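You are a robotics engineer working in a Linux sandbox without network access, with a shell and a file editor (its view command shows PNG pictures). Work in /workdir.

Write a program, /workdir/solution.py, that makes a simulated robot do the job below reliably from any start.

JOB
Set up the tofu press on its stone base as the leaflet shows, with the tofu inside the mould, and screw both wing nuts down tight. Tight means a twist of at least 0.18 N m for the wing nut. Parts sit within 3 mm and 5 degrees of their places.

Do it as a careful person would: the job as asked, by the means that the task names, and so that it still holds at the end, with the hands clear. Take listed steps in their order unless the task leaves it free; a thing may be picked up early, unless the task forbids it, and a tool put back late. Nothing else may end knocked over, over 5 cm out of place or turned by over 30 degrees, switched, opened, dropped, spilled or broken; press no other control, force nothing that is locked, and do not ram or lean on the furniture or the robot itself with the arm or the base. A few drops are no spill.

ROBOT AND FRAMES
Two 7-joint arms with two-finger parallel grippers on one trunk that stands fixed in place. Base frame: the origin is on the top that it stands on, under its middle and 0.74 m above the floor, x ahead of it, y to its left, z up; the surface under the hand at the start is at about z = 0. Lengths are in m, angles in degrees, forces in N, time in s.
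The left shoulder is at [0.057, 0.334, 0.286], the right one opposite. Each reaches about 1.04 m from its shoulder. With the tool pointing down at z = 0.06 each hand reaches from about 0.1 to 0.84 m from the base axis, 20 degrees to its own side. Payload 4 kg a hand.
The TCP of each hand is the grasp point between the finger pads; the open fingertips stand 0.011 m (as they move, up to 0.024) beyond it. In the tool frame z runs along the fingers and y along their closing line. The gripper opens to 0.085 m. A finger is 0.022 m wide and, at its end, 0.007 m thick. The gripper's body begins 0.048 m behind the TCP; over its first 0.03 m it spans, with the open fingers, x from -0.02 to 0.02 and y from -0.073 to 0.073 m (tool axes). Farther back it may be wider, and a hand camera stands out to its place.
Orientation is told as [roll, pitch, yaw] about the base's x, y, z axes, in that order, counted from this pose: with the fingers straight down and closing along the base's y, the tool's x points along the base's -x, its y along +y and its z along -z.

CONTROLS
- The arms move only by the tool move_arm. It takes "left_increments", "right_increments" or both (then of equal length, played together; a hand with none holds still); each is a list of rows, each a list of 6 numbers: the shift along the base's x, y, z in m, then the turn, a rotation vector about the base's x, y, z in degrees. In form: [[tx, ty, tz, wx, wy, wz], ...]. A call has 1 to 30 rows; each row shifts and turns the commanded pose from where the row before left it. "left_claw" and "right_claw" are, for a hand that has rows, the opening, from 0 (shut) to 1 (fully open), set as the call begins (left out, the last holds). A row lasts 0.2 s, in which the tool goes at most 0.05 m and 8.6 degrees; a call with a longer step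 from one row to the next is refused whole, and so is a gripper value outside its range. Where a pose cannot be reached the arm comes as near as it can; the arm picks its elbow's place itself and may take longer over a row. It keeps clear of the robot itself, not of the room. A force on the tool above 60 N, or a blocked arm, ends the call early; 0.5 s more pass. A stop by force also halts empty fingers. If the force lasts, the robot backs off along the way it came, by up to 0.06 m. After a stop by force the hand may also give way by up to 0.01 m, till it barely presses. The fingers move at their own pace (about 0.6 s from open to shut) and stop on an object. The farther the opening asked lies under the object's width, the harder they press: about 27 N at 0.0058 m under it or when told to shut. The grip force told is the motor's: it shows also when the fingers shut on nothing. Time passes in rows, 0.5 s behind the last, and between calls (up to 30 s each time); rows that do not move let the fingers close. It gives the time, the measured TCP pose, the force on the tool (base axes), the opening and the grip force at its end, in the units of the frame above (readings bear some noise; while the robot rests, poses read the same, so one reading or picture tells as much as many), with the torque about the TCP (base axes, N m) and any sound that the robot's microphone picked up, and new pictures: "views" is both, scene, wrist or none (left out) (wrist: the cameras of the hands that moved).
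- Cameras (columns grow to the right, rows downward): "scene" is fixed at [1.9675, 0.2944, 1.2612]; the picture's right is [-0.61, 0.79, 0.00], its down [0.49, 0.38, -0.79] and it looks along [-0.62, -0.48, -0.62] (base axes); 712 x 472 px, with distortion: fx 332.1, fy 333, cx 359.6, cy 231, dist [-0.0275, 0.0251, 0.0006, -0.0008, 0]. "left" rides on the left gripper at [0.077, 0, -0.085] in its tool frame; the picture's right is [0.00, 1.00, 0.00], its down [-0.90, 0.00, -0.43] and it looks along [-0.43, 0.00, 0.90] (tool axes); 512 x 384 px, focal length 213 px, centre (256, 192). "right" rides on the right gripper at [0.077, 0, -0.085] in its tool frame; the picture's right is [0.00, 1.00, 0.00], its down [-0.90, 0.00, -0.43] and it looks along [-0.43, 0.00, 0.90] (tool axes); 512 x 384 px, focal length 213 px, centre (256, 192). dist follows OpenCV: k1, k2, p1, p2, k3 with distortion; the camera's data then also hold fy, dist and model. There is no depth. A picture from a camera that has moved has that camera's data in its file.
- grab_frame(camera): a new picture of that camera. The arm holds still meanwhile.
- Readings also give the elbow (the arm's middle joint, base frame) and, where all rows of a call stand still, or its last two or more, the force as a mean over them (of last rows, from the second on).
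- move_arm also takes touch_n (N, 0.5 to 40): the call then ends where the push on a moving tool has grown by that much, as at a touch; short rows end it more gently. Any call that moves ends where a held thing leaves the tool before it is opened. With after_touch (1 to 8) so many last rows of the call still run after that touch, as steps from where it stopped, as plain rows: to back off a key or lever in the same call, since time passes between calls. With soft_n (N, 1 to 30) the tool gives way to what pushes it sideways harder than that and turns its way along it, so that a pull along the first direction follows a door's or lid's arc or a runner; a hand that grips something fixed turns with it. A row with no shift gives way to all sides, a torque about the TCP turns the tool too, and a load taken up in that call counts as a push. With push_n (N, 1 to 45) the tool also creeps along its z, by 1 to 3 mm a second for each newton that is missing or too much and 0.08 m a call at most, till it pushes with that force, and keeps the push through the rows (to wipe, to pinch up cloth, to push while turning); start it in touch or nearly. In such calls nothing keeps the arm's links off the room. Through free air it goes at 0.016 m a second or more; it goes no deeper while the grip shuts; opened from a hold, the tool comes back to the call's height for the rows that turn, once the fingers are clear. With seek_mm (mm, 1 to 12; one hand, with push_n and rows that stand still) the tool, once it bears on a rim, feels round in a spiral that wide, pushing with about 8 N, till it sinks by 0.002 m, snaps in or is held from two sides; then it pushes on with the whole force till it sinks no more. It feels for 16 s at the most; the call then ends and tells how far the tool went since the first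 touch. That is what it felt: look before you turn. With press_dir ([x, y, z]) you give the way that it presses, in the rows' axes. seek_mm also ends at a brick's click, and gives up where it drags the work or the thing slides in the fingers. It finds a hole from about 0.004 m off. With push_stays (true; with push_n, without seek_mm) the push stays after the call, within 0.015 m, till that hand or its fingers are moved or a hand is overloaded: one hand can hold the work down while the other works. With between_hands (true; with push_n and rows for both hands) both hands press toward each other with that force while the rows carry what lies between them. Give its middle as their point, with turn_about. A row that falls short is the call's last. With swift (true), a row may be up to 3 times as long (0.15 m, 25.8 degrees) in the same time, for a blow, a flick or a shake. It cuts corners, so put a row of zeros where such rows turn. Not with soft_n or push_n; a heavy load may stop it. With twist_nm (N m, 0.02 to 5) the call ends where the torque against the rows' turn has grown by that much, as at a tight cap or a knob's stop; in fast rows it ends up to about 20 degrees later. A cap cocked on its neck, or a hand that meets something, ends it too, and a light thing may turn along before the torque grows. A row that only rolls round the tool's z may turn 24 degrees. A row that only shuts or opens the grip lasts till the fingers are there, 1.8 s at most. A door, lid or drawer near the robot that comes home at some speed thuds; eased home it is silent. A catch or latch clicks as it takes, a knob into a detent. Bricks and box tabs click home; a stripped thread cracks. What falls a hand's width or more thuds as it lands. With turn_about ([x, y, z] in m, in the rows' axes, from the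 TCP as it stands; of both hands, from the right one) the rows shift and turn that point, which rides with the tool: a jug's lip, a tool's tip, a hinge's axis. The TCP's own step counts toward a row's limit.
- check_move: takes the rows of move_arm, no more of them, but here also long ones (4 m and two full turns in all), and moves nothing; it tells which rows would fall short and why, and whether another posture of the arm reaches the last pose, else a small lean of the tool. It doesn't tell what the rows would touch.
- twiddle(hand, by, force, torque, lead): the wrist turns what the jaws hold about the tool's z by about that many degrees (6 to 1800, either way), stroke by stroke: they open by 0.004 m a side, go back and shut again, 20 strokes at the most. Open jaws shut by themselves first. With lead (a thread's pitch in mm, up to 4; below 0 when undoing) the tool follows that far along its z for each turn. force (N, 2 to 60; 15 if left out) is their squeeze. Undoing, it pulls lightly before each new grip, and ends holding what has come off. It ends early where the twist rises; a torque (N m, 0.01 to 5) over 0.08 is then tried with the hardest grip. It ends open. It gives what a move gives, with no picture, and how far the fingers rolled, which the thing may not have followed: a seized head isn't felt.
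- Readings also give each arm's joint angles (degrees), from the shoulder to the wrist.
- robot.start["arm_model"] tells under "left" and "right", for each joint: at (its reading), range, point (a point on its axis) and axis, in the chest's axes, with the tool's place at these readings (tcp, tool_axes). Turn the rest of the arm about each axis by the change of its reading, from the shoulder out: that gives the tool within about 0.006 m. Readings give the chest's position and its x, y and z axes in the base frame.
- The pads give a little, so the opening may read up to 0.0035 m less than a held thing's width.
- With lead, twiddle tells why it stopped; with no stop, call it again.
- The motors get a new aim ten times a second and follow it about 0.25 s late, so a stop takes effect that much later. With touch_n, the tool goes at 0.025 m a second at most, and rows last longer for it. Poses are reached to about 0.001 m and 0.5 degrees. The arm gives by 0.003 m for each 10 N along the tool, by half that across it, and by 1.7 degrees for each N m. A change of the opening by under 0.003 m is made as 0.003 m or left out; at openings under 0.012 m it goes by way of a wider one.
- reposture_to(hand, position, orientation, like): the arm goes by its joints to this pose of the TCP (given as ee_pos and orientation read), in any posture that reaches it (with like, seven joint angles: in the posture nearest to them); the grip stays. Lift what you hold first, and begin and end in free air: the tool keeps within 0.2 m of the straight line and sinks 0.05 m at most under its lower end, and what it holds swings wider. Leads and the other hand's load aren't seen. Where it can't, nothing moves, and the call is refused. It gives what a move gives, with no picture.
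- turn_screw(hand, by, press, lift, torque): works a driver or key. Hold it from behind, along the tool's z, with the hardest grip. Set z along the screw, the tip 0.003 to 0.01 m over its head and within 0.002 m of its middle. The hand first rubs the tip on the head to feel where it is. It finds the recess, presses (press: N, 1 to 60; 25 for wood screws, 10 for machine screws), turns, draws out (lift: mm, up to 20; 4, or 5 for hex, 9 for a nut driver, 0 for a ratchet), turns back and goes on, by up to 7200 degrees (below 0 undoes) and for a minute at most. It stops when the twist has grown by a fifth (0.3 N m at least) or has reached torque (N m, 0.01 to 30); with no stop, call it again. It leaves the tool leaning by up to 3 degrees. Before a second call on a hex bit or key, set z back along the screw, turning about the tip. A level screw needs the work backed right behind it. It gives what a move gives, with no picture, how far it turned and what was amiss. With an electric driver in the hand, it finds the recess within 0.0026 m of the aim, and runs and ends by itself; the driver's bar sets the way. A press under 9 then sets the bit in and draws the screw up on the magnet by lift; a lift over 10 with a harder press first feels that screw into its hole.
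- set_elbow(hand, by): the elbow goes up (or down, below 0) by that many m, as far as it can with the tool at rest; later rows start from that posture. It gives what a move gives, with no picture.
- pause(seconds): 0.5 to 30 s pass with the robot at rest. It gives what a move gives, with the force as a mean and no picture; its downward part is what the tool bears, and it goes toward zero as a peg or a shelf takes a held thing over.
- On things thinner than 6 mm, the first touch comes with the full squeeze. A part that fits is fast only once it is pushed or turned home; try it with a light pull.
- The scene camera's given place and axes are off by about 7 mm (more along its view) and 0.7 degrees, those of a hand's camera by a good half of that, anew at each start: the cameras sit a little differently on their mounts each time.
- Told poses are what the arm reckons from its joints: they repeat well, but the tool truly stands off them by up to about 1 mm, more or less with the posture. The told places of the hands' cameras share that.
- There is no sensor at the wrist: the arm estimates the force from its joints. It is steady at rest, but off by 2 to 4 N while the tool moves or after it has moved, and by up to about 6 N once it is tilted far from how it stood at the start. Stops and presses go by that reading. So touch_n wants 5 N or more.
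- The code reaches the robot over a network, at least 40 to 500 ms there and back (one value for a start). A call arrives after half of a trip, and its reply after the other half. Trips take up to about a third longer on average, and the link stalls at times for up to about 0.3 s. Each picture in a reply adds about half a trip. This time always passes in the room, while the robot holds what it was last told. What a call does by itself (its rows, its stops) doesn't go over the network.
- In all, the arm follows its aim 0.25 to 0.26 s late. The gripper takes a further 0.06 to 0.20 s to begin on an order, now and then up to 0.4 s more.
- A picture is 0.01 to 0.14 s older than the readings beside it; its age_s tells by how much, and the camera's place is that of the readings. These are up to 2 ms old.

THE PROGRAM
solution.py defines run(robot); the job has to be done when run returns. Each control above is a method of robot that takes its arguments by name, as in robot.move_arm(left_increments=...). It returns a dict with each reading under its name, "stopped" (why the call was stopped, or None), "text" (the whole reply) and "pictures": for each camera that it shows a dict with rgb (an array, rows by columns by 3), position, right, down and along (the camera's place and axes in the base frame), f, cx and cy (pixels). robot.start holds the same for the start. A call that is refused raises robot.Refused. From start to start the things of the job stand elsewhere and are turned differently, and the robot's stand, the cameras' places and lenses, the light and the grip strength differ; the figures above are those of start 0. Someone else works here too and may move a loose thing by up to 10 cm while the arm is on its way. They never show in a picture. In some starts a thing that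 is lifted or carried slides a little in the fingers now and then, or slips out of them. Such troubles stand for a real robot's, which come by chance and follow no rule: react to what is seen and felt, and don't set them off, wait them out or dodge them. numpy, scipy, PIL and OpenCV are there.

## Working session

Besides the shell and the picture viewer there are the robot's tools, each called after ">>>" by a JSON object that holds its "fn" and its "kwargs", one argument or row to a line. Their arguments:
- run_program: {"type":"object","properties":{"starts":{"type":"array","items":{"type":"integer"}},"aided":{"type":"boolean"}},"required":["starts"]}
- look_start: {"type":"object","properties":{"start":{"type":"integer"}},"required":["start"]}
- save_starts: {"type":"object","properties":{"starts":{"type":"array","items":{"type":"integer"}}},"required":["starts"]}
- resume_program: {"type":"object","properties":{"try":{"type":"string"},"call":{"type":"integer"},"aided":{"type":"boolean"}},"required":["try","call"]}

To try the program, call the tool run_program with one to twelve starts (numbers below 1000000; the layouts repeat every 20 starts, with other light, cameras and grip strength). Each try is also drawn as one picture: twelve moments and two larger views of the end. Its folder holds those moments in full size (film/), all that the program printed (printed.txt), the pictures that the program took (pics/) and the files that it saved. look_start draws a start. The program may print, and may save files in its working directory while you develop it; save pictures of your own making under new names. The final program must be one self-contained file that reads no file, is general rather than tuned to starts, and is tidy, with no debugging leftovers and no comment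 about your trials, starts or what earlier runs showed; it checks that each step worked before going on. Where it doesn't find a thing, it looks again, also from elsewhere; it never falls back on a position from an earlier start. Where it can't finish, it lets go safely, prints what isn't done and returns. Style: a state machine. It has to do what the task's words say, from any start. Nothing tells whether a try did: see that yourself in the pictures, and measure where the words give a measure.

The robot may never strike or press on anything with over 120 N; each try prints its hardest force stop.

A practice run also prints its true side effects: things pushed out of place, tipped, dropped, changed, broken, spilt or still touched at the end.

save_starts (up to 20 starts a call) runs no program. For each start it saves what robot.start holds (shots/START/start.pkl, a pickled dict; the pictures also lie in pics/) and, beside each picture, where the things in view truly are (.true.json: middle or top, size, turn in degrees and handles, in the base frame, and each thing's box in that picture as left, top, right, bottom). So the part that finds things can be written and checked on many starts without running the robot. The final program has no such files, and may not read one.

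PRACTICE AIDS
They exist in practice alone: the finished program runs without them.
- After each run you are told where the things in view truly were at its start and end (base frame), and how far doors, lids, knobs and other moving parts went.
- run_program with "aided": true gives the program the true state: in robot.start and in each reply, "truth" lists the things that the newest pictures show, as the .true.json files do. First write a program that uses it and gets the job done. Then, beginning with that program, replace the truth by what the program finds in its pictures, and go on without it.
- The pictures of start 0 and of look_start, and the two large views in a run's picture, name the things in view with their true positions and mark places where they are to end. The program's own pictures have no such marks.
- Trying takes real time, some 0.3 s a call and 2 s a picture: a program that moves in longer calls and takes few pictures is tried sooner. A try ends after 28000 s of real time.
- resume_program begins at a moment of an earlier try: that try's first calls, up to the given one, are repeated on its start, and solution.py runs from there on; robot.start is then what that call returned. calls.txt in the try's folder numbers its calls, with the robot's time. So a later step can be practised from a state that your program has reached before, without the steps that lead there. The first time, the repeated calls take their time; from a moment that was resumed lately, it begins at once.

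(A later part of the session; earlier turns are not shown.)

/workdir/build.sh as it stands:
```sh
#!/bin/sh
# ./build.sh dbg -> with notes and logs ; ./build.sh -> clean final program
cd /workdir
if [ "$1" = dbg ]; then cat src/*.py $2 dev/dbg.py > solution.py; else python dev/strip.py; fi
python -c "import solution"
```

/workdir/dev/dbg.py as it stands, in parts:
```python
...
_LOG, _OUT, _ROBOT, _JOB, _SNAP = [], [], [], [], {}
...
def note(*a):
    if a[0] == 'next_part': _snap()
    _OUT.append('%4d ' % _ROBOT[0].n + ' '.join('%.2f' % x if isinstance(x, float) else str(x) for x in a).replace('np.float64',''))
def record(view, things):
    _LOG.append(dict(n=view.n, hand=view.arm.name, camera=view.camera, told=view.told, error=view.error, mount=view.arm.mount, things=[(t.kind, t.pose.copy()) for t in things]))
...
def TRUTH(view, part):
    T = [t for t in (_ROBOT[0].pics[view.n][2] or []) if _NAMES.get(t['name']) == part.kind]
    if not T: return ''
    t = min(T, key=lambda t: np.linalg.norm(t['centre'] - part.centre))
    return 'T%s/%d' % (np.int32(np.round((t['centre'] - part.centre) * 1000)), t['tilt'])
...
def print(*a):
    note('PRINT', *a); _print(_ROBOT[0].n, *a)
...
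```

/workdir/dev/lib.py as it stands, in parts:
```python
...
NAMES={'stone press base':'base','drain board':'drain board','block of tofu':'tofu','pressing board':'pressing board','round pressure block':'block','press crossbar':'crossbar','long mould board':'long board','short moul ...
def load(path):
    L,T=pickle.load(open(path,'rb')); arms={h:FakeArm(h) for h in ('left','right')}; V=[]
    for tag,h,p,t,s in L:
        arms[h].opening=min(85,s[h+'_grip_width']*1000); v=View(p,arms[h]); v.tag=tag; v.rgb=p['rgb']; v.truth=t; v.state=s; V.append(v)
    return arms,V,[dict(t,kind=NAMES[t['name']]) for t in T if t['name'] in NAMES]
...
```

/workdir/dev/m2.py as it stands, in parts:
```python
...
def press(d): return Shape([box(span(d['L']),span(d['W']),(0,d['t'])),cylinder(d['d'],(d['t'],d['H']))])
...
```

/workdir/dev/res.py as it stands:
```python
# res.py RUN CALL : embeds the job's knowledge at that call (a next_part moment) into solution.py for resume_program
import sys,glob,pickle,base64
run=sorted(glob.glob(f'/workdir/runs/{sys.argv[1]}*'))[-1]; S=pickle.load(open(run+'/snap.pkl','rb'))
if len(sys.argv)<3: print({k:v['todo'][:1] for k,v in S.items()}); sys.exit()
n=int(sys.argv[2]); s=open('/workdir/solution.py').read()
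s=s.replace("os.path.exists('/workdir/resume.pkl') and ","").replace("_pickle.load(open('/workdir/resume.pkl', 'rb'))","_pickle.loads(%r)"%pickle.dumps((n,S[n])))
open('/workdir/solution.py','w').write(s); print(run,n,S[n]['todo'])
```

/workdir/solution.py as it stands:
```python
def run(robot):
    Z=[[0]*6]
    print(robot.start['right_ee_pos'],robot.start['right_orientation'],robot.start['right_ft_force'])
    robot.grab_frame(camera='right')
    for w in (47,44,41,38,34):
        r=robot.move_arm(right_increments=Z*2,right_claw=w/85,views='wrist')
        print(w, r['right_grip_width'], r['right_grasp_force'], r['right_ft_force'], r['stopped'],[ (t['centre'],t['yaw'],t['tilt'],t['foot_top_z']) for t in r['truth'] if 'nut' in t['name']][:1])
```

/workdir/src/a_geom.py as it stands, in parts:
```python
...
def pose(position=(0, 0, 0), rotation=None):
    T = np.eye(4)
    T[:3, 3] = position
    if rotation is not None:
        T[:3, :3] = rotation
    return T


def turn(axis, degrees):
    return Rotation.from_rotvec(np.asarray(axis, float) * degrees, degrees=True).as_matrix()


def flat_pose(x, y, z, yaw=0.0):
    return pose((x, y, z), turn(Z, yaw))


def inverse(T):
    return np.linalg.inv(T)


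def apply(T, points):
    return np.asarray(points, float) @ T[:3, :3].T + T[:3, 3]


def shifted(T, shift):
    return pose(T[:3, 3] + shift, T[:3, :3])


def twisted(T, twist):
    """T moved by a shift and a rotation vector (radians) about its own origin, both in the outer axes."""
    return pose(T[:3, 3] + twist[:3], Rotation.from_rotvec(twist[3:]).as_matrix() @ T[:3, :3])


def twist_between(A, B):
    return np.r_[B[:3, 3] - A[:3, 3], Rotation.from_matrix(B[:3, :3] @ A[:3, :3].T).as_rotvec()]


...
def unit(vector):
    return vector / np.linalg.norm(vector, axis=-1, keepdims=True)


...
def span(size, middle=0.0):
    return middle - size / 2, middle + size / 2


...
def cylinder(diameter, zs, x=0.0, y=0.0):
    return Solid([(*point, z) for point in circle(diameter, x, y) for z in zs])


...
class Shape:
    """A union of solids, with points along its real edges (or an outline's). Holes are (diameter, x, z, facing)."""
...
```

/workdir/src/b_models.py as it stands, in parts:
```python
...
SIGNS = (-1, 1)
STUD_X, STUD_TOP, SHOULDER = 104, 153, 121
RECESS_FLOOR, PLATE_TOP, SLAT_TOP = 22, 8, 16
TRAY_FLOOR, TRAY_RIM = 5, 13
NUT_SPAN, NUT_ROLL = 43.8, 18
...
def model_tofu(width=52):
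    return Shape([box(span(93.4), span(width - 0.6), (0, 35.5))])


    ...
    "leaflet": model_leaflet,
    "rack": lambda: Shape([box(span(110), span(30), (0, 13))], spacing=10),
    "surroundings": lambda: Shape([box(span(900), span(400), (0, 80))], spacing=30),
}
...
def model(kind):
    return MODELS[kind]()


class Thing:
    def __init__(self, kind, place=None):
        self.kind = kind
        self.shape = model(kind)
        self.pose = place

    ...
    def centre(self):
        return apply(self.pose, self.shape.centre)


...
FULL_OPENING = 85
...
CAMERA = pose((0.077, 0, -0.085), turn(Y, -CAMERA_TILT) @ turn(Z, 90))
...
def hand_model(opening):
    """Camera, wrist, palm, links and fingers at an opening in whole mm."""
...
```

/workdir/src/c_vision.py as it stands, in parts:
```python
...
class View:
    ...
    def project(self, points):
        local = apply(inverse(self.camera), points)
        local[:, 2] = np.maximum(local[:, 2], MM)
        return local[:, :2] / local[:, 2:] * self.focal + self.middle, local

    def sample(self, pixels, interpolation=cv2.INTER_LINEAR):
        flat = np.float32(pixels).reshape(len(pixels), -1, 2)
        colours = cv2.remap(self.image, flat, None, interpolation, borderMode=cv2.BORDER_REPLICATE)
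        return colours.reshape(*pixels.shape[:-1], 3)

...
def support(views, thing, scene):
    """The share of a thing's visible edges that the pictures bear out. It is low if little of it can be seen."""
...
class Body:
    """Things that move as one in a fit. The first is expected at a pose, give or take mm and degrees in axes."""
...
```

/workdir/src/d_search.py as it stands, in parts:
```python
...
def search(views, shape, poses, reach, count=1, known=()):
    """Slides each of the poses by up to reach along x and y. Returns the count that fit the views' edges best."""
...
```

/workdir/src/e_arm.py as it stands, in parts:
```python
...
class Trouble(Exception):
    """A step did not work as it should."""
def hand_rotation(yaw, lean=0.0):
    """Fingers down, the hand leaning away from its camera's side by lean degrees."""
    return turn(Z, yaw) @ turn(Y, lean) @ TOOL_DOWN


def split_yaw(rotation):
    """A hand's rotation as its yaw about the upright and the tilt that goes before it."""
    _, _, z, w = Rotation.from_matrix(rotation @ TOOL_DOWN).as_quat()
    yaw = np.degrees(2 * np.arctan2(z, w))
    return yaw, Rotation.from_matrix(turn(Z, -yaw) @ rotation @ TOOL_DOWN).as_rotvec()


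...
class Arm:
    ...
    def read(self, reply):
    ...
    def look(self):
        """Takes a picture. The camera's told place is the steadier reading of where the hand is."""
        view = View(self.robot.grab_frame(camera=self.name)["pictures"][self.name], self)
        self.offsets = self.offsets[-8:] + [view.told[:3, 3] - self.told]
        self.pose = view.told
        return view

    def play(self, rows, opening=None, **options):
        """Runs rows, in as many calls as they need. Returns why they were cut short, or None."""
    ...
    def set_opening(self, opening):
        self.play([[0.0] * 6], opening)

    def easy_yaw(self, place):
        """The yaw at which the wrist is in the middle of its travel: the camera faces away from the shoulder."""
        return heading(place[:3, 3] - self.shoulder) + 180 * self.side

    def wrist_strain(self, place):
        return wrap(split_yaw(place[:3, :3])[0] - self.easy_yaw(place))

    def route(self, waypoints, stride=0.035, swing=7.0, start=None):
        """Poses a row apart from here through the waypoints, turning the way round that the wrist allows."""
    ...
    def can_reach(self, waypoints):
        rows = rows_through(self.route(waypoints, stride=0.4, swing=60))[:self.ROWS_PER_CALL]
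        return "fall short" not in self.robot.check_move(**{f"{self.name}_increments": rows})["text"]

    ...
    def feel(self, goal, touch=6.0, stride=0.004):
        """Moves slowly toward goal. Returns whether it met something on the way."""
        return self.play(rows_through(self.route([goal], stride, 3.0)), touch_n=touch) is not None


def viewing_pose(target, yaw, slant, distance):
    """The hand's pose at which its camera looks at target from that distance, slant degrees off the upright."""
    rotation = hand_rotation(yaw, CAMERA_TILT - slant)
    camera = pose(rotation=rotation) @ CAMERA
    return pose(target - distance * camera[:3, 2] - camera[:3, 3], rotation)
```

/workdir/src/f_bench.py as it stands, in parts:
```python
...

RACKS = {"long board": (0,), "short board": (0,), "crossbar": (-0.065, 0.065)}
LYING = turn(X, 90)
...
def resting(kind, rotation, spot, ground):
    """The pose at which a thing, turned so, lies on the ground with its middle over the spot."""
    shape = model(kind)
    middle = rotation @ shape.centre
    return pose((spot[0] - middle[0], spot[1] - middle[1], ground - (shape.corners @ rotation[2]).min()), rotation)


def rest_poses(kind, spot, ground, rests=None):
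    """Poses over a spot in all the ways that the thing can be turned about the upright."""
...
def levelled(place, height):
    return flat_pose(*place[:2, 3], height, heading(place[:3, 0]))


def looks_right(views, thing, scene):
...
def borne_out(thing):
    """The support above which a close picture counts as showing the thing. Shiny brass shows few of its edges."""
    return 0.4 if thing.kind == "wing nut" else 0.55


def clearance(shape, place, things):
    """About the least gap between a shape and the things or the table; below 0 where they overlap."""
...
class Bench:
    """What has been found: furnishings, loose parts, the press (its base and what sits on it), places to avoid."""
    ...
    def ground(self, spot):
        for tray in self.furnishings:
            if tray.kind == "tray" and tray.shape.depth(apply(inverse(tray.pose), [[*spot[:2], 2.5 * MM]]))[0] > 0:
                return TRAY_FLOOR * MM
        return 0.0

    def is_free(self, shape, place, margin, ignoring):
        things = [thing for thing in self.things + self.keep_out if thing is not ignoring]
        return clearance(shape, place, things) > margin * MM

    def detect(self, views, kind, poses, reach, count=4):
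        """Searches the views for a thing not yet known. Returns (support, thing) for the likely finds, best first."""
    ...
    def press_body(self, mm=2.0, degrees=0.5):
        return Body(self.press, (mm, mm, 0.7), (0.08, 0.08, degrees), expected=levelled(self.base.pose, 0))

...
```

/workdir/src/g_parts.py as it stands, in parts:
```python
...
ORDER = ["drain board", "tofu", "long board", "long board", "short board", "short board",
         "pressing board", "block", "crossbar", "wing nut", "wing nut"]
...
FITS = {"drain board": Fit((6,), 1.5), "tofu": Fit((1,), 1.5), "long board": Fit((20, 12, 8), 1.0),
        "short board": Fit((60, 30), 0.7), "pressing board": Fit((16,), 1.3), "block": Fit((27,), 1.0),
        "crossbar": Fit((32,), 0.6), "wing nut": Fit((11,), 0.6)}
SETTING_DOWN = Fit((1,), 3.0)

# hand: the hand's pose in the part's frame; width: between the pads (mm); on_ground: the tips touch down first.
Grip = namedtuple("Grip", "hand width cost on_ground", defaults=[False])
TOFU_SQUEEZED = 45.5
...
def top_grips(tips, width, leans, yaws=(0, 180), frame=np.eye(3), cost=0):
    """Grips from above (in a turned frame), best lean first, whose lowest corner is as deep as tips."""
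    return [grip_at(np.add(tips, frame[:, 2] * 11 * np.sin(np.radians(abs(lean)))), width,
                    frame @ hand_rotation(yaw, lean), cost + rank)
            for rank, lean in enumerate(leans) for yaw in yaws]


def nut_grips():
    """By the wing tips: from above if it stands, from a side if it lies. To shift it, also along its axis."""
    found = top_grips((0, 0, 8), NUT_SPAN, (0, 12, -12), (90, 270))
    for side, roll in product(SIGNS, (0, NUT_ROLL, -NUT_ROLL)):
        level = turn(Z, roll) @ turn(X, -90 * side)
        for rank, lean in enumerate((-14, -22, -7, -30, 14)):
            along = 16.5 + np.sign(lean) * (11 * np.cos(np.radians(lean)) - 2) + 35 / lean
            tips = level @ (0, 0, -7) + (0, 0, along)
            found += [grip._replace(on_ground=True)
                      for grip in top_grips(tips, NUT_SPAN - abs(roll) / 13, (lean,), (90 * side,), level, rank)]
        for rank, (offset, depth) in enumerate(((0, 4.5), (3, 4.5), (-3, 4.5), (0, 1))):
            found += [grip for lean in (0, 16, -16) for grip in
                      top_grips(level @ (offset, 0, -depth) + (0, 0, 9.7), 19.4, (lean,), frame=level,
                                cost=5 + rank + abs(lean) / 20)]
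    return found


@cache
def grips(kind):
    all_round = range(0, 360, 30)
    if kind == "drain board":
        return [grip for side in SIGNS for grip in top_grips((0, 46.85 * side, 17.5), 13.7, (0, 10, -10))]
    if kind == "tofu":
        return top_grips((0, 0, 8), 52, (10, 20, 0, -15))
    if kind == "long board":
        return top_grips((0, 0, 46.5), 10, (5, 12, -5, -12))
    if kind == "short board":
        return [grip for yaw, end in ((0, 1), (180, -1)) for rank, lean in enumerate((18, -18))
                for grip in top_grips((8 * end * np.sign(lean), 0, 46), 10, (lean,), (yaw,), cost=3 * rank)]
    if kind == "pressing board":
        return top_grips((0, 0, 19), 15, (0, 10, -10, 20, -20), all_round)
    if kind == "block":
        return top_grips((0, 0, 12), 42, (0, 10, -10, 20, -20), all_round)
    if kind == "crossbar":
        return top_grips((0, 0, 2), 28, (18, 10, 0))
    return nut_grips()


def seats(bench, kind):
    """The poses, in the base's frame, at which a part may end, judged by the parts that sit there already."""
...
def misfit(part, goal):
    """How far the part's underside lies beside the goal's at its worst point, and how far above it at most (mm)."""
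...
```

```bash
cd /workdir && cp -r src dev/src_v1 && python - <<'E'
import re
def sub(f,a,b,c=1):
    s=open(f).read(); assert a in s,(f,a); open(f,'w').write(s.replace(a,b,c))
sub('src/b_models.py','''    "rack": lambda: Shape([box(span(110), span(30), (0, 13))], spacing=10),
''','''    "rack": lambda: Shape([box(span(64), span(28), (0, 12))], spacing=6),
    "trestle": lambda: Shape([box(span(12), span(48), (0, 8))], spacing=6),
''')
sub('src/b_models.py','''    def __init__(self, kind, place=None):
        self.kind = kind
        self.shape = model(kind)
''','''    def __init__(self, kind, place=None, shape=None):
        self.kind = kind
        self.shape = shape or model(kind)
''')
sub('src/b_models.py','STUD_X, STUD_TOP, SHOULDER = 104, 153, 121','STUD_X, STUD_TOP, SHOULDER, BAR_TOP, PITCH = 104, 153, 121, 135, 1.25')
sub('src/f_bench.py','''RACKS = {"long board": (0,), "short board": (0,), "crossbar": (-0.065, 0.065)}''',
'''STANDS = {"long board": [("rack", 0)], "short board": [("rack", 0)], "crossbar": [("trestle", -70), ("trestle", 70)]}''')
sub('src/f_bench.py','''    def is_free(self, shape, place, margin, ignoring):
        things = [thing for thing in self.things + self.keep_out if thing is not ignoring]
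''','''    def is_free(self, shape, place, margin, ignoring, besides=()):
        things = [thing for thing in [*self.things, *self.keep_out, *besides] if thing is not ignoring]
''')
sub('src/g_parts.py','''# hand: the hand's pose in the part's frame; width: between the pads (mm); on_ground: the tips touch down first.
Grip = namedtuple("Grip", "hand width cost on_ground", defaults=[False])''','''# hand: the hand's pose in the part's frame; width: between the pads (mm).
Grip = namedtuple("Grip", "hand width cost")''')
s=open('src/g_parts.py').read()
a=s.index('def nut_grips'); b=s.index('@cache\ndef grips')
s=s[:a]+'''def nut_grips():
    """From above by the wing tips, to screw it on; from the side along its axis, to lift it when it lies."""
    found = top_grips((0, 0, 8), NUT_SPAN, (0,), (90, 270))
    for side, roll in product(SIGNS, (0, NUT_ROLL, -NUT_ROLL)):
        frame = turn(Z, roll) @ turn(X, -90 * side)
        for rank, (offset, depth) in enumerate(((0, 4.5), (3, 4.5), (-3, 4.5), (0, 1))):
            found += top_grips(frame @ (offset, 0, -depth) + (0, 0, 9.7), 19.4, (0,), frame=frame, cost=2 * rank)
    return found


'''+s[b:]
open('src/g_parts.py','w').write(s)
E
cat > src/h_pilot.py <<'E'


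# ---------------------------------------------------------------- choosing grips and ways

FIT, PUT_DOWN, PASS_ON = "fit", "put down", "pass on"
Move = namedtuple("Move", "arm grip goal purpose")
FINGER_ROOM = 9
OVER_ALL_PARTS = 0.085


def hands_apart(give, take):
    """Whether one hand can come to its grip on a part, and the other leave its own, without their touching."""
    giver, taker = hand_model(round(give.width + FINGER_ROOM)), hand_model(round(take.width + FINGER_ROOM))
    high = pose(Z)
    return all(clearance(taker, high @ take.hand @ pose(-a * Z), [Thing("hand", high @ give.hand @ pose(-b * Z), giver)])
               > 3 * MM for a, b in ((0, 0), (0.02, 0), (0, 0.02)))


class Pilot(Arm):
    """An arm that knows the table. It finds grips and ways such that its joints are at ease and nothing is hit."""

    def __init__(self, robot, name, bench):
        super().__init__(robot, name)
        self.bench = bench
        self.partner = None
        self.load = self.hold = None

    @property
    def body(self):
        return Thing("hand", self.pose, hand_model(round(self.opening)))

    def is_clear(self, place, opening, margin):
        """Whether the hand at a pose, and its load, stay margin mm off all else."""
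        movers = [(hand_model(round(opening)), place)] + ([(self.load.shape, place @ self.hold)] if self.load else [])
        return all(self.bench.is_free(*mover, margin, self.load, [self.partner.body]) for mover in movers)

    def way(self, goal, opening):
        """Waypoints up from here, across at the lowest clear height, and down to goal."""
        lowest = max(self.pose[2, 3], goal[2, 3])
        if np.linalg.norm(goal[:2, 3] - self.pose[:2, 3]) > 0.03:
            hanging = -apply(self.pose @ self.hold, self.load.shape.corners)[:, 2].min() + self.pose[2, 3] if self.load else 0
            lowest = max(lowest, OVER_ALL_PARTS + max(hanging, 0.025))
        for height in np.arange(lowest, 0.5, 0.02):
            ends = [shifted(place, Z * (height - place[2, 3])) for place in (self.pose, goal)]
            if all(self.is_clear(place, opening, 12) for place in self.route(ends[1:], 0.025, 15, start=ends[0])):
                return [*ends, goal]
        raise Trouble(f"there is no clear way for the {self.name} hand")

    def travel(self, goal, opening=None):
        waypoints = self.way(goal, opening or self.opening)
        if not self.can_reach(waypoints):
            raise Trouble(f"the {self.name} arm cannot reach its goal")
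        self.go(*waypoints, opening=opening, stride=0.02 if self.load else 0.035)

    def draw_back(self, distance=0.055):
        self.go(self.pose @ pose(-distance * Z), stride=0.01)

    def park(self):
        place = pose((0.40, 0.46 * self.side, 0.30), hand_rotation(90 * self.side))
        if gap(self.pose, place)[0] > 0.01:
            self.travel(place, FULL_OPENING)

    def look_at(self, target, distance, angles):
        """Pictures of a target, each from about a (turn from the easiest yaw, slant) that the hand can take."""
        views = []
        for swing, slant in angles:
            yaw = self.easy_yaw(pose(target)) - self.side * swing
            options = (viewing_pose(target, yaw + dy, slant + ds, distance + dd)
                       for dd in (0, 0.04, 0.08) for dy in (0, 25, -25, 50, -50) for ds in (0, 12, 24, -12))
            for place in options:
                if self.slack(place) > 10 and self.is_clear(place, FULL_OPENING, 17):
                    self.travel(place, FULL_OPENING)
                    views.append(self.look())
                    break
        if not views:
            raise Trouble(f"the {self.name} hand finds no place to look from")
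        return views

    def strain(self, hand, lift=0):
        """A cost for the joints of lowering the hand to a pose by lift mm; infinite if they cannot."""
        slack = min(self.slack(shifted(hand, rise * MM * Z)) for rise in (0, lift))
        return 100 / slack if slack > 4 else np.inf

    def has_room(self, part, grip, place, lift):
        hand = hand_model(round(grip.width + FINGER_ROOM))
        return all(self.bench.is_free(hand, shifted(place @ grip.hand, rise * MM * Z), 0.8, part)
                   for rise in np.linspace(0, lift, 4))

    def free_grips(self, part, places, lift):
        """For each grip that can lower the part to one of the places: (cost, grip, the best such place)."""
        found = []
        for grip in grips(part.kind):
            costs = [(self.strain(place @ grip.hand, lift) + gap(part.pose, place)[1] / 90, place)
                     for place in places if (place @ grip.hand)[2, 2] < -0.75]
            for cost, place in sorted(costs, key=lambda option: option[0])[:6]:
                if cost < np.inf and self.has_room(part, grip, place, lift):
                    found.append((cost + grip.cost / 2, grip, place))
                    break
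        return found

    def pairs(self, part, taker, goals, lift):
        """Grips of this arm on the part as it lies, each with a grip and a goal of the taker's, best first."""
        both = product(self.free_grips(part, [part.pose], 45), taker.free_grips(part, goals, lift))
        return [(give, take, goal) for (_, give, _), (_, take, goal) in sorted(both, key=lambda p: p[0][0] + p[1][0])]

    def fitting_goals(self, kind):
        return [self.bench.base.pose @ seat for seat in seats(self.bench, kind)], FITS[kind].gates[0] + 30

    def fit_alone(self, part):
        for give, take, goal in self.pairs(part, self, *self.fitting_goals(part.kind)):
            if give is take:
                return [Move(self, give, goal, FIT)]
        return None

    def fit_with_partner(self, part):
        """This arm lifts the part and holds it out to the other, which takes it by a side that suits its seat."""
        for give, take, goal in self.pairs(part, self.partner, *self.fitting_goals(part.kind)):
            if abs(give.hand[:3, 2] @ take.hand[:3, 2]) < 0.6 and hands_apart(give, take):
                meeting = self.meeting(part, give, take)
                if meeting is not None:
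                    return [Move(self, give, meeting, PASS_ON), Move(self.partner, take, goal, FIT)]
        return None

    def meeting(self, part, give, take):
        """A low pose of the part beside the press at which both hands, leaning apart, have it at ease."""
        down, across = (unit(take.hand[:3, 2] + sign * give.hand[:3, 2]) for sign in (1, -1))
        own_axes = np.c_[across, np.cross(down, across), down]
        axes = np.c_[self.side * Y, self.side * X, -Z]
        options = []
        for swing, lean, x, y, z in product(range(-60, 61, 20), (-12, 0, 12), (0.42, 0.5, 0.58), (0.1, 0.18, 0.26),
                                            (0.11, 0.17, 0.24)):
            rotation = turn(Z, swing) @ turn(X, lean) @ axes @ own_axes.T
            place = pose((x, y * self.side, z) - rotation @ part.shape.centre, rotation)
            cost = self.strain(place @ give.hand, 30) + max(self.partner.strain(place @ take.hand @ pose(-back * Z), 30)
                                                           for back in (0, 0.06))
            options.append((cost + 25 * z - 12 * y, place))
        for cost, place in sorted(options, key=lambda option: option[0]):
            if cost < np.inf and all(self.bench.is_free(hand_model(round(grip.width + FINGER_ROOM)), hand, 25, part)
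                                     for grip in (give, take)
                                     for hand in (place @ grip.hand, place @ grip.hand @ pose(-0.06 * Z))):
                return place
        return None

    def spare_spots(self, part):
        """Level spots within easy reach where nothing else is near."""
        probe = Shape([cylinder(2000 * part.shape.radius + 40, (2, 10))], spacing=10)
        spots = [(x, y * self.side) for x in np.arange(0.32, 0.64, 0.02) for y in np.arange(0.14, 0.46, 0.02)]
        spots.sort(key=lambda spot: np.hypot(spot[0] - 0.46, abs(spot[1]) - 0.3))
        free = (spot for spot in spots if self.bench.is_free(probe, pose((*spot, self.bench.ground(spot))), 0, part))
        return list(islice(free, 0, 30, 10))
E
cat > src/i_job.py <<'E'


# ---------------------------------------------------------------- the job, as a state machine

class Job:
    """Each state is a method that does one thing, checks it, and returns the next state."""

    PATIENCE = 14
    SIDES = {"right": ["drain board", "tofu", "pressing board", "block", "wing nut"],
             "left": ["crossbar", "long board", "long board", "short board", "short board", "wing nut"]}
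    TIGHT = 0.27

    def __init__(self, robot):
        self.robot = robot
        self.bench = Bench()
        self.arms = right, left = [Pilot(robot, name, self.bench) for name in ("right", "left")]
        right.partner, left.partner = left, right
        self.arm = left
        self.uncalibrated = list(self.arms)
        self.todo = list(ORDER)
        self.part = None
        self.moves, self.holds = [], []
        self.troubles = self.surveys = self.attempts = 0

    def run(self):
        state = self.next_part
        while state:
            try:
                note(state.__name__, self.todo[:1])
                state = state()
            except (Trouble, self.robot.Refused) as trouble:
                print(f"{self.todo[0]}: {trouble}")
                self.troubles += 1
                state = self.recover if self.troubles <= self.PATIENCE else None

    @property
    def move(self):
        return self.moves[0]

    @property
    def goal(self):
        return self.bench.base.pose @ self.move.goal

    def use(self, arm):
        arm.partner.park()
        self.arm = arm

    def overview(self):
        """Pictures of the table on the side of the arm, from other places each time."""
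        arm, views = self.arm, []
        nudge = np.array([(0, 0), (0, 0), (0.05, -0.06), (-0.02, 0.06), (0.04, 0.03)][self.surveys % 5])
        self.surveys += 1
        for spot, yaw in (((0.52, 0.28), 35), ((0.44, 0.20), 90), ((0.44, 0.28), 140)):
            x, y = spot + nudge
            arm.travel(viewing_pose(np.array([x, y * arm.side, 0]), yaw * arm.side, 18, 0.44), FULL_OPENING)
            views.append(arm.look())
        return views

    # ------------------------------------------------------------ states: finding things

    def get_bearings(self):
        """Finds the base and the things on one side, and learns how that side's camera sits on its hand."""
        bench, arm = self.bench, self.uncalibrated[0]
        self.use(arm)
        views = self.overview()
        finds = [find for view in views
                 for find in Bench().detect([view], "base", rest_poses("base", (0.52, 0), 0), 0.2, 2)]
        share, base = max(finds, key=lambda find: find[0], default=(0, None))
        note("base", share)
        if share < 0.5:
            raise Trouble("the stone base was not found")
        bench.press = [base]
        self.calibrate()
        self.uncalibrated.pop(0)
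        for kind, poses, reach in (("leaflet", [flat_pose(0.2, 0, 0, yaw) for yaw in range(70, 111, 2)], 0.16),
                                   ("tray", rest_poses("tray", (0.48, 0.29 * arm.side), 0), 0.2)):
            if kind == "tray" or all(thing.kind != kind for thing in bench.furnishings):
                finds = bench.detect(views, kind, poses, reach, 6)
                note(kind, [round(f[0], 2) for f in finds], finds[0][1].centre * 1000 if finds else "")
                bench.furnishings += [thing for share, thing in finds[:1] if share > 0.45]
        self.take_stock(views)
        edge = max([0.2] + [thing.centre[1] * arm.side + 0.075 for thing in bench.loose]
                   + [thing.centre[1] * arm.side + 0.16 for thing in bench.furnishings])
        bench.keep_out += [Thing("surroundings", pose((0.4, (edge + 0.2) * arm.side, 0)))]
        bench.keep_out += [Thing(stand, levelled(part.pose, TRAY_FLOOR * MM) @ pose(x * MM * X))
                           for part in bench.loose if arm.name == "left" for stand, x in STANDS.get(part.kind, [])]
        return self.next_part

    def calibrate(self):
        """Looks at the base from all round, and finds the camera mount with which the pictures agree."""
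        arm, base = self.arm, self.bench.base
        views = arm.look_at(base.pose[:3, 3] + 0.05 * Z, 0.30, ((-100, 25), (-35, 15), (35, 40), (100, 5), (60, 15)))
        for view in views:
            poses = [levelled(base.pose, 0) @ flat_pose(0, 0, 0, swing) for swing in (-2, 0, 2)]
            view.error[:3] = base.pose[:3, 3] - search([view], base.shape, poses, 0.03)[0][:3, 3]
        body = Body([base], (30, 30, 0.7), (0.05, 0.05, 10), expected=levelled(base.pose, 0))
        fit(views, [body], [], reaches=(7, 6, 5, 4, 3, 3), view_play=(6, 0.5))
        fit(views, [body], [], reaches=(3, 3, 2, 2, 2, 2), calibrate=arm)
        note("cal", [round(support([view], base, []), 2) for view in views], twist_between(CAMERA, arm.mount) * 1000)
        if len(views) < 3 or min(support([view], base, []) for view in views) < 0.5:
            arm.mount = CAMERA
            raise Trouble(f"the pictures of the {arm.name} camera do not agree")
        arm.outline_margin = 1.5 * MM
        arm.grey = np.median(np.vstack([view.sample(view.project(apply(base.pose, base.shape.core[:16]))[0])
                                        for view in views]), axis=0)

    def take_stock(self, views, wanted=()):
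        """Finds the loose parts that are still to be fitted on this arm's side."""
        bench, side = self.bench, self.arm.side
        bench.loose = [part for part in bench.loose if part.pose[1, 3] * side < 0]
        for kind in self.SIDES[self.arm.name] + list(wanted):
            if sum(part.kind == kind for part in bench.loose) < self.todo.count(kind):
                poses = rest_poses(kind, (0.46, 0.27 * side), (13 if kind == "crossbar" else 3) * MM)
                finds = bench.detect(views, kind, poses, 0.27)
                note(kind, [round(f[0], 2) for f in finds], finds[0][1].centre * 1000 if finds else "")
                bench.loose += [part for share, part in finds[:1] if share > 0.42]

    def next_part(self):
        if self.uncalibrated:
            return self.get_bearings
        if not self.todo:
            return self.finish
        known = [part for part in self.bench.loose if part.kind == self.todo[0]]
        if not known:
            return self.look_around
        self.part = max(known, key=lambda part: (part is self.part, part.pose[1, 3] * self.arm.side > 0))
        self.use(self.arms[int(self.part.pose[1, 3] > 0)])
        return self.examine

    def look_around(self):
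        """Searches both sides of the table for the next part."""
        kind = self.todo[0]
        for arm in sorted(self.arms, key=lambda arm: (kind not in self.SIDES[arm.name], arm is not self.arm)):
            self.use(arm)
            self.take_stock(self.overview(), [kind])
            if any(part.kind == kind for part in self.bench.loose):
                return self.next_part
        raise Trouble("it is nowhere to be seen")

    def examine(self):
        """Takes a close look at the part from two sides."""
        part, bench = self.part, self.bench
        views = self.arm.look_at(part.centre, 0.14 + 0.6 * part.shape.radius, ((50, 22), (-50, 22)))
        poses = [pose(part.pose[:3, 3], turn(Z, swing) @ part.pose[:3, :3]) for swing in (0, -3, 3)]
        if part.kind == "wing nut":
            poses += rest_poses(part.kind, part.centre, bench.ground(part.centre))
        part.pose = search(views, part.shape, poses, 0.015)[0]
        spread = 8 if part.kind == "wing nut" else 2
        fit(views, [Body([part], (5, 5, 4), (spread, spread, 5))], bench.things, reaches=(5, 4, 4, 3, 2, 2))
        share = support(views, part, bench.things)
        note("examine", share, part.centre * 1000, part.pose[2, :3], TRUTH(views[-1], part))
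        for view in views:
            record(view, bench.things)
        if share > borne_out(part) and looks_right(views, part, bench.things):
            return self.plan
        bench.loose.remove(part)
        finds = bench.detect(views, part.kind, rest_poses(part.kind, part.centre, 3 * MM), 0.13)
        note("nearby", [round(f[0], 2) for f in finds])
        bench.loose += [thing for share, thing in finds[:1] if share > 0.45]
        raise Trouble("it is not where it was seen")

    # ------------------------------------------------------------ states: fitting a part

    def plan(self):
        """Chooses how to take the part to its seat: with one hand, or else from one hand to the other."""
        near, far = self.arm, self.arm.partner
        for planner in (near.fit_alone, far.fit_alone, near.fit_with_partner, far.fit_with_partner):
            moves = planner(self.part)
            if moves:
                note("plan", [(m.arm.name, m.purpose, m.grip.cost, round(m.arm.slack(m.goal @ m.grip.hand)), np.int32(m.goal[:3, 3] * 1000).tolist()) for m in moves])
                self.moves = [move._replace(goal=inverse(self.bench.base.pose) @ move.goal) for move in moves]
                self.use(self.move.arm)
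                return self.pick
        raise Trouble("no grip is free")

    def close_in(self, arm, grip, outward):
        """From 0.06 m off in the direction outward, looks at the part once more, goes to it and grips it."""
        part, scene = self.part, self.bench.things + [arm.partner.body]
        arm.travel(shifted(part.pose @ grip.hand, 0.06 * outward), grip.width + FINGER_ROOM)
        view = arm.look()
        fit([view], [Body([part], (2, 2, 0.5), (0.3, 0.3, 2))], scene, view_play=(0.01, 0.001))
        share = support([view], part, scene)
        record(view, scene)
        if share < borne_out(part) - 0.05 and not arm.partner.load:
            raise Trouble("it is no longer where it was seen")
        goal = part.pose @ grip.hand
        arm.go(shifted(goal, 0.035 * outward), stride=0.015)
        for distance in (4 * MM, 0):
            if arm.feel(shifted(goal, distance * outward)) and gap(arm.pose, goal)[0] > 2.5 * MM:
                raise Trouble("the fingers met something")
        arm.set_opening(TOFU_SQUEEZED if part.kind == "tofu" else 0)
        note("pick", share, twist_between(goal, arm.pose)[:3] * 1000, arm.opening, arm.squeeze, arm.force)
        if not self.is_gripping(arm, grip):
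            raise Trouble("the fingers did not close on it")
        view = arm.look()
        record(view, scene)
        astray = twist_between(np.eye(4), inverse(view.hand) @ goal) * (1, 0, 1, 0, 1, 0)
        arm.load, arm.hold = part, twisted(np.eye(4), astray) @ inverse(grip.hand)
        self.holds = [arm.hold]
        self.attempts = 0

    def pick(self):
        self.close_in(self.arm, self.move.grip, Z)
        self.arm.go(shifted(self.arm.pose, 0.02 * Z), stride=0.006)
        self.watch()
        return self.carry

    def take_over(self):
        """The other hand grips the part that is held out to it, and the first lets go."""
        giver, (taker, grip, _, _) = self.arm, self.moves[1]
        self.watch()
        self.close_in(taker, grip, -(self.part.pose @ grip.hand)[:3, 2])
        giver.set_opening(self.moves.pop(0).grip.width + FINGER_ROOM)
        giver.load, self.arm = None, taker
        giver.draw_back(0.07)
        giver.park()
        self.watch()
        return self.carry

    def is_gripping(self, arm, grip):
        return abs(arm.opening - grip.width) < (9 if self.part.kind == "tofu" else 5)

    def watch(self, press=False):
        """Measures in a new picture how the part sits in the hand, and where the press is."""
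        part, bench, arm = self.part, self.bench, self.arm
        view = arm.look()
        if not self.is_gripping(arm, self.move.grip):
            raise Trouble("it slipped out of the fingers")
        if part.kind == "tofu":
            part.shape = model_tofu(round(arm.opening))
        part.pose = view.hand @ arm.hold
        degrees = (4, 8, 4) if part.kind == "wing nut" else (1.5, 1, 2)
        bodies = [Body([part], (1, 1, 0.7), degrees, axes=view.hand[:3, :3])] + [bench.press_body()] * press
        fit([view], bodies, bench.things, reaches=(4, 3, 3, 2, 2), view_play=(0.01, 0.001))
        self.holds.append(inverse(view.hand) @ part.pose)
        change = twist_between(arm.hold, self.holds[-1])
        arm.hold = twisted(arm.hold, np.median([twist_between(arm.hold, hold) for hold in self.holds[-5:]], axis=0))
        part.pose = view.hand @ arm.hold
        error = twist_between(self.move.goal, inverse(bench.base.pose) @ part.pose)
        note("  watch", support([view], part, bench.things), support([view], bench.base, bench.things), "chg", change[:3] * 1000, np.degrees(change[3:]), "err", error[:3] * 1000, np.degrees(error[3:]), "F", arm.force[2], TRUTH(view, part))
        record(view, bench.things)
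        return misfit(part, self.goal)

    def hand_for(self, height):
        """The hand's pose that brings the part so many mm above its goal."""
        return shifted(self.goal, height * MM * Z) @ inverse(self.arm.hold)

    @property
    def fit(self):
        return FITS[self.part.kind] if self.move.purpose == FIT else SETTING_DOWN

    def carry(self):
        if self.move.purpose == PASS_ON:
            self.arm.travel(self.hand_for(0))
            return self.take_over
        self.arm.travel(self.hand_for(self.fit.gates[0] + 16))
        return self.lower

    def lower(self):
        """Steers the part down by sight, in small steps wherever it is about to enter a close fit."""
        arm, (gates, play), on_press = self.arm, self.fit, self.move.purpose == FIT
        aside, height = self.watch(on_press)
        hovers = 0
        while height > 0.5:
            gate = max([gate for gate in gates if gate < height + 0.5], default=-9)
            lined_up = aside < play * (0.55 + 0.05 * hovers)
            if height - gate > 10:
                goal = self.hand_for(max(gate + 7, -1.5))
            elif height - gate > 3.2 or (height > gate and not lined_up):
                goal = self.hand_for(max(height - 2.7, gate + 1.5))
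                goal = twisted(goal, twist_between(goal, arm.pose) * (0.35, 0.35, 0, 0.35, 0.35, 0.35))
                hovers += height - gate < 3.2
            else:
                goal = shifted(arm.pose, min(gate - 2.5 - height, -2.5) * MM * Z)
            touched = arm.feel(goal, touch=5)
            aside, height = self.watch(on_press)
            if touched and height > 2:
                note("BLOCKED", height)
                return self.try_again
            if touched:
                break
        return self.screw if on_press and self.part.kind == "wing nut" else self.release

    def try_again(self):
        self.attempts += 1
        if self.attempts > 8:
            raise Trouble("it does not go home")
        self.arm.go(shifted(self.arm.pose, 8 * MM * Z), stride=0.004)
        return self.lower

    def screw(self):
        """Turns the nut down half a turn at a time, gripping it anew, until it is tight."""
        arm, width = self.arm, self.move.grip.width
        axis, height = self.part.pose[:2, 3], arm.pose[2, 3]
        for stroke in range(16):
            degrees = max(arm.wrist_strain(arm.pose) + 90, 5)
            rest = arm.moment[2]
            count = int(np.ceil(degrees / 3))
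            stopped = arm.play([[0, 0, -PITCH * MM * degrees / count / 360, 0, 0, -degrees / count]] * count, twist_nm=0.12)
            note("stroke", degrees, arm.wrist_strain(arm.pose), arm.pose[:3, 3] * 1000, arm.force, rest, arm.moment, arm.opening, stopped)
            view = arm.look()
            note("   ", [(t['centre'], t['yaw'], t['tilt']) for t in _ROBOT[0].pics[view.n][2] or [] if t['name'] == 'wing nut' and t['centre'][2] > 0.1])
            if stopped:
                for k in range(14):
                    arm.play([[0, 0, 0, 0, 0, -1.0]] * 2 + [[0.0] * 6] * 2)
                    note("tight", arm.wrist_strain(arm.pose), arm.force, arm.moment, arm.opening)
                    if abs(arm.moment[2] - rest) > 0.45:
                        break
                break
            arm.set_opening(width + FINGER_ROOM)
            height -= PITCH * MM * degrees / 360
            yaw = split_yaw(arm.pose[:3, :3])[0]
            arm.go(*(pose((*axis, height), hand_rotation(yaw + swing)) for swing in (90, 180)), swing=8)
            arm.set_opening(0)
        self.moves[0] = self.move._replace(goal=inverse(self.bench.base.pose) @ pose((*axis, BAR_TOP * MM), (arm.pose @ arm.hold)[:3, :3]))
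        self.part.pose = self.goal
        return self.release

    def release(self):
        arm = self.arm
        arm.set_opening(self.move.grip.width + 7)
        arm.load = None
        self.part.shape = model(self.part.kind)
        arm.go(shifted(arm.pose, 0.055 * Z), stride=0.01)
        return self.inspect if self.move.purpose == FIT else self.examine

    def inspect(self):
        """Checks from two sides that the part sits where it should."""
        part, bench, seat = self.part, self.bench, self.move.goal
        views = self.arm.look_at(part.centre, 0.15 + 0.6 * part.shape.radius, ((-45, 22), (45, 22)))
        fit(views, [Body([part], 3, 3), bench.press_body()], bench.things)
        error = twist_between(seat, inverse(bench.base.pose) @ part.pose)
        note("INSPECT", part.kind, support(views, part, bench.things), error[:3] * 1000, np.degrees(error[3:]), TRUTH(views[-1], part))
        aside, height = misfit(part, bench.base.pose @ seat)
        for view in views:
            record(view, bench.things)
        if support(views, part, bench.things) < 0.4 or aside > 2.5 or abs(height) > 2.5:
            raise Trouble("it does not sit in its place")
        seen = inverse(bench.base.pose) @ part.pose
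        part.pose = bench.base.pose @ levelled(seen, seat[2, 3])
        fit(views, [Body([part], (2, 2, 0.1), (0.05, 0.05, 2)), bench.press_body()], bench.things, reaches=(2, 2, 2))
        bench.loose.remove(part)
        bench.press.append(part)
        self.todo.pop(0)
        return self.next_part

    # ------------------------------------------------------------ states: trouble, and the end

    def recover(self):
        for arm in (self.arm.partner, self.arm):
            if arm.load and self.is_gripping(arm, self.move.grip):
                if self.attempts > 8:
                    return None
                arm.go(shifted(arm.pose, 0.01 * Z), stride=0.005)
                return self.carry
            arm.load = None
            if arm.opening < FULL_OPENING - 2 and self.moves:
                arm.set_opening(max(move.grip.width for move in self.moves if move.arm is arm) + FINGER_ROOM)
                arm.draw_back()
                arm.set_opening(FULL_OPENING)
        if self.part:
            self.part.shape = model(self.part.kind)
        return self.next_part

    def finish(self):
        for arm in self.arms:
            arm.park()


def run(robot):
    Job(robot).run()
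E
rm src/h_job.py; ./build.sh dbg
cat > dev/t5.py <<'E'
# planner feasibility for the nuts over the layouts (truth poses)
exec(open('/workdir/dev/lib.py').read())
import json
class R:
    def __init__(s,st): s.start=st
for s in range(20):
    T=json.load(open(f'/workdir/shots/{s}/pics/000_scene.true.json'))['things']
    job=Job(R(pickle.load(open(f'/workdir/shots/{s}/start.pkl','rb')))); b=job.bench
    for a in job.arms: a.pose=pose((0.40, 0.46 * a.side, 0.30), hand_rotation(90 * a.side))
    nuts=[]
    for t in T:
        k=NAMES.get(t['name']); c=np.array(t['centre'])
        if k=='base': b.press.insert(0,Thing(k,flat_pose(*c[:2],0,t['yaw'])))
        if k in('tray','leaflet'): b.furnishings.append(Thing(k,flat_pose(*c[:2],0,t['yaw'])))
        if k in STANDS: b.keep_out+=[Thing(st,flat_pose(*c[:2],.005,t['yaw'])@pose(x*MM*X)) for st,x in STANDS[k]]
        if k=='wing nut': nuts.append(t)
    b.press+=[Thing('crossbar',b.base.pose@pose(.121*Z))]+[Thing('long board',b.base.pose@pose((0,y,.03))) for y in(-.034,.034)]
    for t in nuts:
        c=np.array(t['centre']); out=[]
        for flip in (0,180):
            rest=np.eye(3) if t['tilt']==0 else LYING@turn(Z,18 if t['foot_top_z'][0]<0 else 0)
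            nut=Thing('wing nut',resting('wing nut',turn(Z,t['yaw']+flip)@rest,c,b.ground(c))); b.loose=[nut]
            near=job.arms[int(c[1]>0)]; t0=time.time()
            for pl in (near.fit_alone,near.partner.fit_alone,near.fit_with_partner,near.partner.fit_with_partner):
                m=pl(nut)
                if m: break
            out.append('%s %.1fs'%([(x.arm.name[0],x.grip.cost,round(x.arm.slack(x.goal@x.grip.hand)),np.int32(x.goal[:3,3]*100).tolist()) for x in m or []],time.time()-t0))
        print(s,c[:2],*out)
E
python dev/t5.py
```

```text
0 [ 0.38 -0.12] [('r', 4, 25, [50, -26, 10]), ('l', 0, 66, [37, 9, 14])] 0.7s [('r', 0, 48, [42, -26, 10]), ('l', 0, 66, [37, 9, 14])] 0.8s
0 [0.34 0.36] [('l', 0, 26, [42, 26, 10]), ('r', 0, 54, [37, 9, 14])] 0.4s [('l', 0, 36, [42, 26, 10]), ('r', 0, 54, [37, 9, 14])] 0.4s
1 [ 0.41 -0.17] [('r', 2, 48, [50, -26, 10]), ('l', 0, 54, [40, 3, 14])] 0.6s [('r', 2, 47, [42, -26, 10]), ('l', 0, 54, [40, 3, 14])] 0.5s
1 [0.44 0.32] [('l', 0, 36, [42, 26, 10]), ('r', 0, 57, [40, 3, 14])] 0.5s [('l', 0, 20, [50, 26, 10]), ('r', 0, 57, [40, 3, 14])] 0.5s
2 [ 0.35 -0.16] [('r', 6, 47, [42, -26, 10]), ('l', 0, 62, [39, 6, 14])] 0.4s [] 0.3s
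2 [0.4  0.34] [('l', 6, 45, [42, 26, 10]), ('r', 0, 48, [39, 6, 14])] 0.4s [] 0.3s
3 [ 0.43 -0.22] [('r', 0, 36, [42, -26, 10]), ('l', 0, 57, [51, 13, 14])] 0.7s [('r', 0, 20, [50, -26, 10]), ('l', 0, 57, [51, 13, 14])] 0.7s
3 [0.42 0.24] [('l', 0, 36, [42, 26, 10]), ('r', 0, 52, [53, -7, 14])] 0.7s [('l', 0, 30, [41, 26, 10]), ('r', 0, 52, [53, -7, 14])] 0.7s
4 [ 0.26 -0.3 ] [('l', 0, 48, [42, 26, 10]), ('r', 0, 59, [41, 0, 14])] 0.4s [('l', 0, 30, [41, 26, 10]), ('r', 0, 59, [41, 0, 14])] 0.4s
4 [0.34 0.16] [] 0.3s [] 0.3s
5 [ 0.41 -0.2 ] [('r', 0, 48, [42, -26, 10]), ('l', 0, 57, [41, -1, 14])] 0.6s [('r', 0, 55, [42, -26, 10]), ('l', 0, 57, [41, -1, 14])] 0.7s
5 [0.3  0.29] [('l', 0, 52, [42, 26, 10]), ('r', 0, 53, [41, -1, 14])] 0.4s [('l', 0, 30, [41, 26, 10]), ('r', 0, 53, [41, -1, 14])] 0.3s
6 [ 0.35 -0.29] [('r', 6, 47, [42, -26, 10]), ('l', 0, 57, [47, 7, 14])] 0.3s [] 0.2s
6 [0.38 0.17] [('l', 2, 32, [41, 26, 10]), ('r', 0, 61, [46, -12, 14])] 0.5s [('l', 6, 54, [57, 26, 10]), ('r', 0, 61, [46, -12, 14])] 0.5s
7 [ 0.39 -0.19] [] 0.3s [] 0.4s
7 [0.44 0.21] [('l', 6, 23, [42, 26, 10]), ('r', 0, 49, [43, 7, 14])] 0.5s [('l', 6, 36, [42, 26, 10]), ('r', 0, 49, [43, 7, 14])] 0.4s
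8 [ 0.34 -0.34] [('r', 0, 30, [41, -26, 10]), ('l', 0, 51, [41, -9, 14])] 0.3s [('r', 0, 60, [49, -26, 16]), ('l', 0, 51, [41, -9, 14])] 0.7s
8 [0.4  0.15] [('l', 0, 20, [50, 26, 10]), ('r', 0, 62, [41, -9, 14])] 0.6s [('l', 0, 36, [42, 26, 10]), ('r', 0, 62, [41, -9, 14])] 0.5s
9 [ 0.27 -0.29] [('r', 0, 25, [50, -26, 10]), ('l', 0, 60, [47, 10, 14])] 0.3s [('r', 0, 36, [42, -26, 10]), ('l', 0, 60, [47, 10, 14])] 0.3s
9 [0.34 0.33] [('l', 0, 54, [57, 26, 10]), ('r', 0, 43, [57, -7, 14])] 0.4s [('l', 0, 26, [42, 26, 10]), ('r', 0, 43, [57, -7, 14])] 0.4s
10 [ 0.3  -0.32] [('r', 0, 36, [42, -26, 10]), ('l', 0, 57, [43, 0, 14])] 0.3s [('r', 0, 20, [50, -26, 10]), ('l', 0, 57, [43, 0, 14])] 0.3s
10 [0.44 0.35] [('l', 0, 36, [42, 26, 10]), ('r', 0, 57, [43, 0, 14])] 0.4s [('l', 0, 20, [50, 26, 10]), ('r', 0, 57, [43, 0, 14])] 0.4s
11 [ 0.36 -0.15] [('r', 2, 36, [42, -26, 10]), ('l', 0, 59, [41, 0, 14])] 0.4s [] 0.3s
11 [0.34 0.31] [('l', 2, 32, [41, 26, 10]), ('r', 0, 53, [41, 0, 14])] 0.3s [] 0.2s
12 [ 0.33 -0.33] [('r', 0, 20, [50, -26, 10]), ('l', 0, 43, [49, -9, 14])] 0.4s [('r', 0, 36, [42, -26, 10]), ('l', 0, 43, [49, -9, 14])] 0.5s
12 [0.32 0.26] [('l', 0, 20, [50, 26, 10]), ('r', 0, 57, [49, -9, 14])] 0.5s [('l', 0, 36, [42, 26, 10]), ('r', 0, 57, [49, -9, 14])] 0.5s
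13 [ 0.31 -0.19] [('r', 0, 26, [42, -26, 10]), ('l', 0, 60, [43, 5, 14])] 0.4s [('r', 0, 55, [42, -26, 10]), ('l', 0, 60, [43, 5, 14])] 0.4s
13 [0.43 0.31] [('l', 0, 20, [50, 26, 10]), ('r', 0, 53, [43, 5, 14])] 0.4s [('l', 0, 36, [42, 26, 10]), ('r', 0, 53, [43, 5, 14])] 0.4s
14 [ 0.45 -0.33] [('r', 0, 52, [42, -26, 10]), ('l', 0, 53, [46, -2, 14])] 0.6s [('r', 0, 30, [41, -26, 10]), ('l', 0, 53, [46, -2, 14])] 0.6s
14 [0.44 0.24] [('l', 0, 48, [42, 26, 10]), ('r', 0, 56, [46, -2, 14])] 0.5s [('l', 0, 30, [41, 26, 10]), ('r', 0, 56, [46, -2, 14])] 0.5s
15 [ 0.27 -0.32] [('r', 0, 36, [42, -26, 10]), ('l', 0, 47, [40, -7, 14])] 0.4s [('r', 0, 25, [50, -26, 10]), ('l', 0, 47, [40, -7, 14])] 0.4s
15 [0.35 0.17] [('l', 6, 36, [42, 26, 10]), ('r', 0, 61, [40, -7, 14])] 0.4s [('l', 6, 25, [50, 26, 10]), ('r', 0, 61, [40, -7, 14])] 0.4s
16 [ 0.34 -0.22] [('r', 2, 36, [42, -26, 10]), ('l', 0, 59, [37, -3, 14])] 0.4s [('l', 2, 48, [42, 26, 10]), ('r', 0, 57, [37, -3, 14])] 0.4s
16 [0.36 0.3 ] [('l', 0, 30, [41, 26, 10]), ('r', 0, 58, [37, -3, 14])] 0.5s [('l', 0, 52, [42, 26, 10]), ('r', 0, 58, [37, -3, 14])] 0.6s
17 [ 0.42 -0.22] [('r', 0, 55, [50, -6, 14])] 0.0s [('r', 0, 55, [50, -6, 14])] 0.0s
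17 [0.4  0.21] [] 0.4s [('l', 6, 25, [42, 26, 10]), ('r', 0, 55, [50, -6, 14])] 0.4s
18 [ 0.45 -0.19] [('r', 0, 36, [42, -26, 10]), ('l', 0, 61, [42, 6, 14])] 0.7s [('r', 0, 20, [50, -26, 10]), ('l', 0, 61, [42, 6, 14])] 0.8s
18 [0.39 0.25] [('l', 6, 31, [41, 26, 10]), ('r', 0, 50, [42, 6, 14])] 0.4s [] 0.3s
19 [ 0.46 -0.21] [('r', 0, 20, [50, -26, 10]), ('l', 0, 61, [46, 10, 14])] 0.8s [('r', 0, 36, [42, -26, 10]), ('l', 0, 61, [46, 10, 14])] 0.8s
19 [0.41 0.34] [('l', 0, 54, [57, 26, 10]), ('r', 0, 49, [56, -7, 14])] 0.5s [('l', 0, 30, [41, 26, 10]), ('r', 0, 49, [56, -7, 14])] 0.5s
```

```bash
cd /workdir; ./build.sh dbg && python dev/res.py 018_start1 477 && sed -n 474,480p runs/018_start1/calls.txt
```

```text
/workdir/runs/018_start1 477 ['wing nut', 'wing nut']
474 523.3 s grab_frame
475 523.5 s check_move
476 527.1 s move_arm
477 527.2 s grab_frame
478 527.7 s check_move
479 531.7 s move_arm
480 531.8 s grab_frame
```

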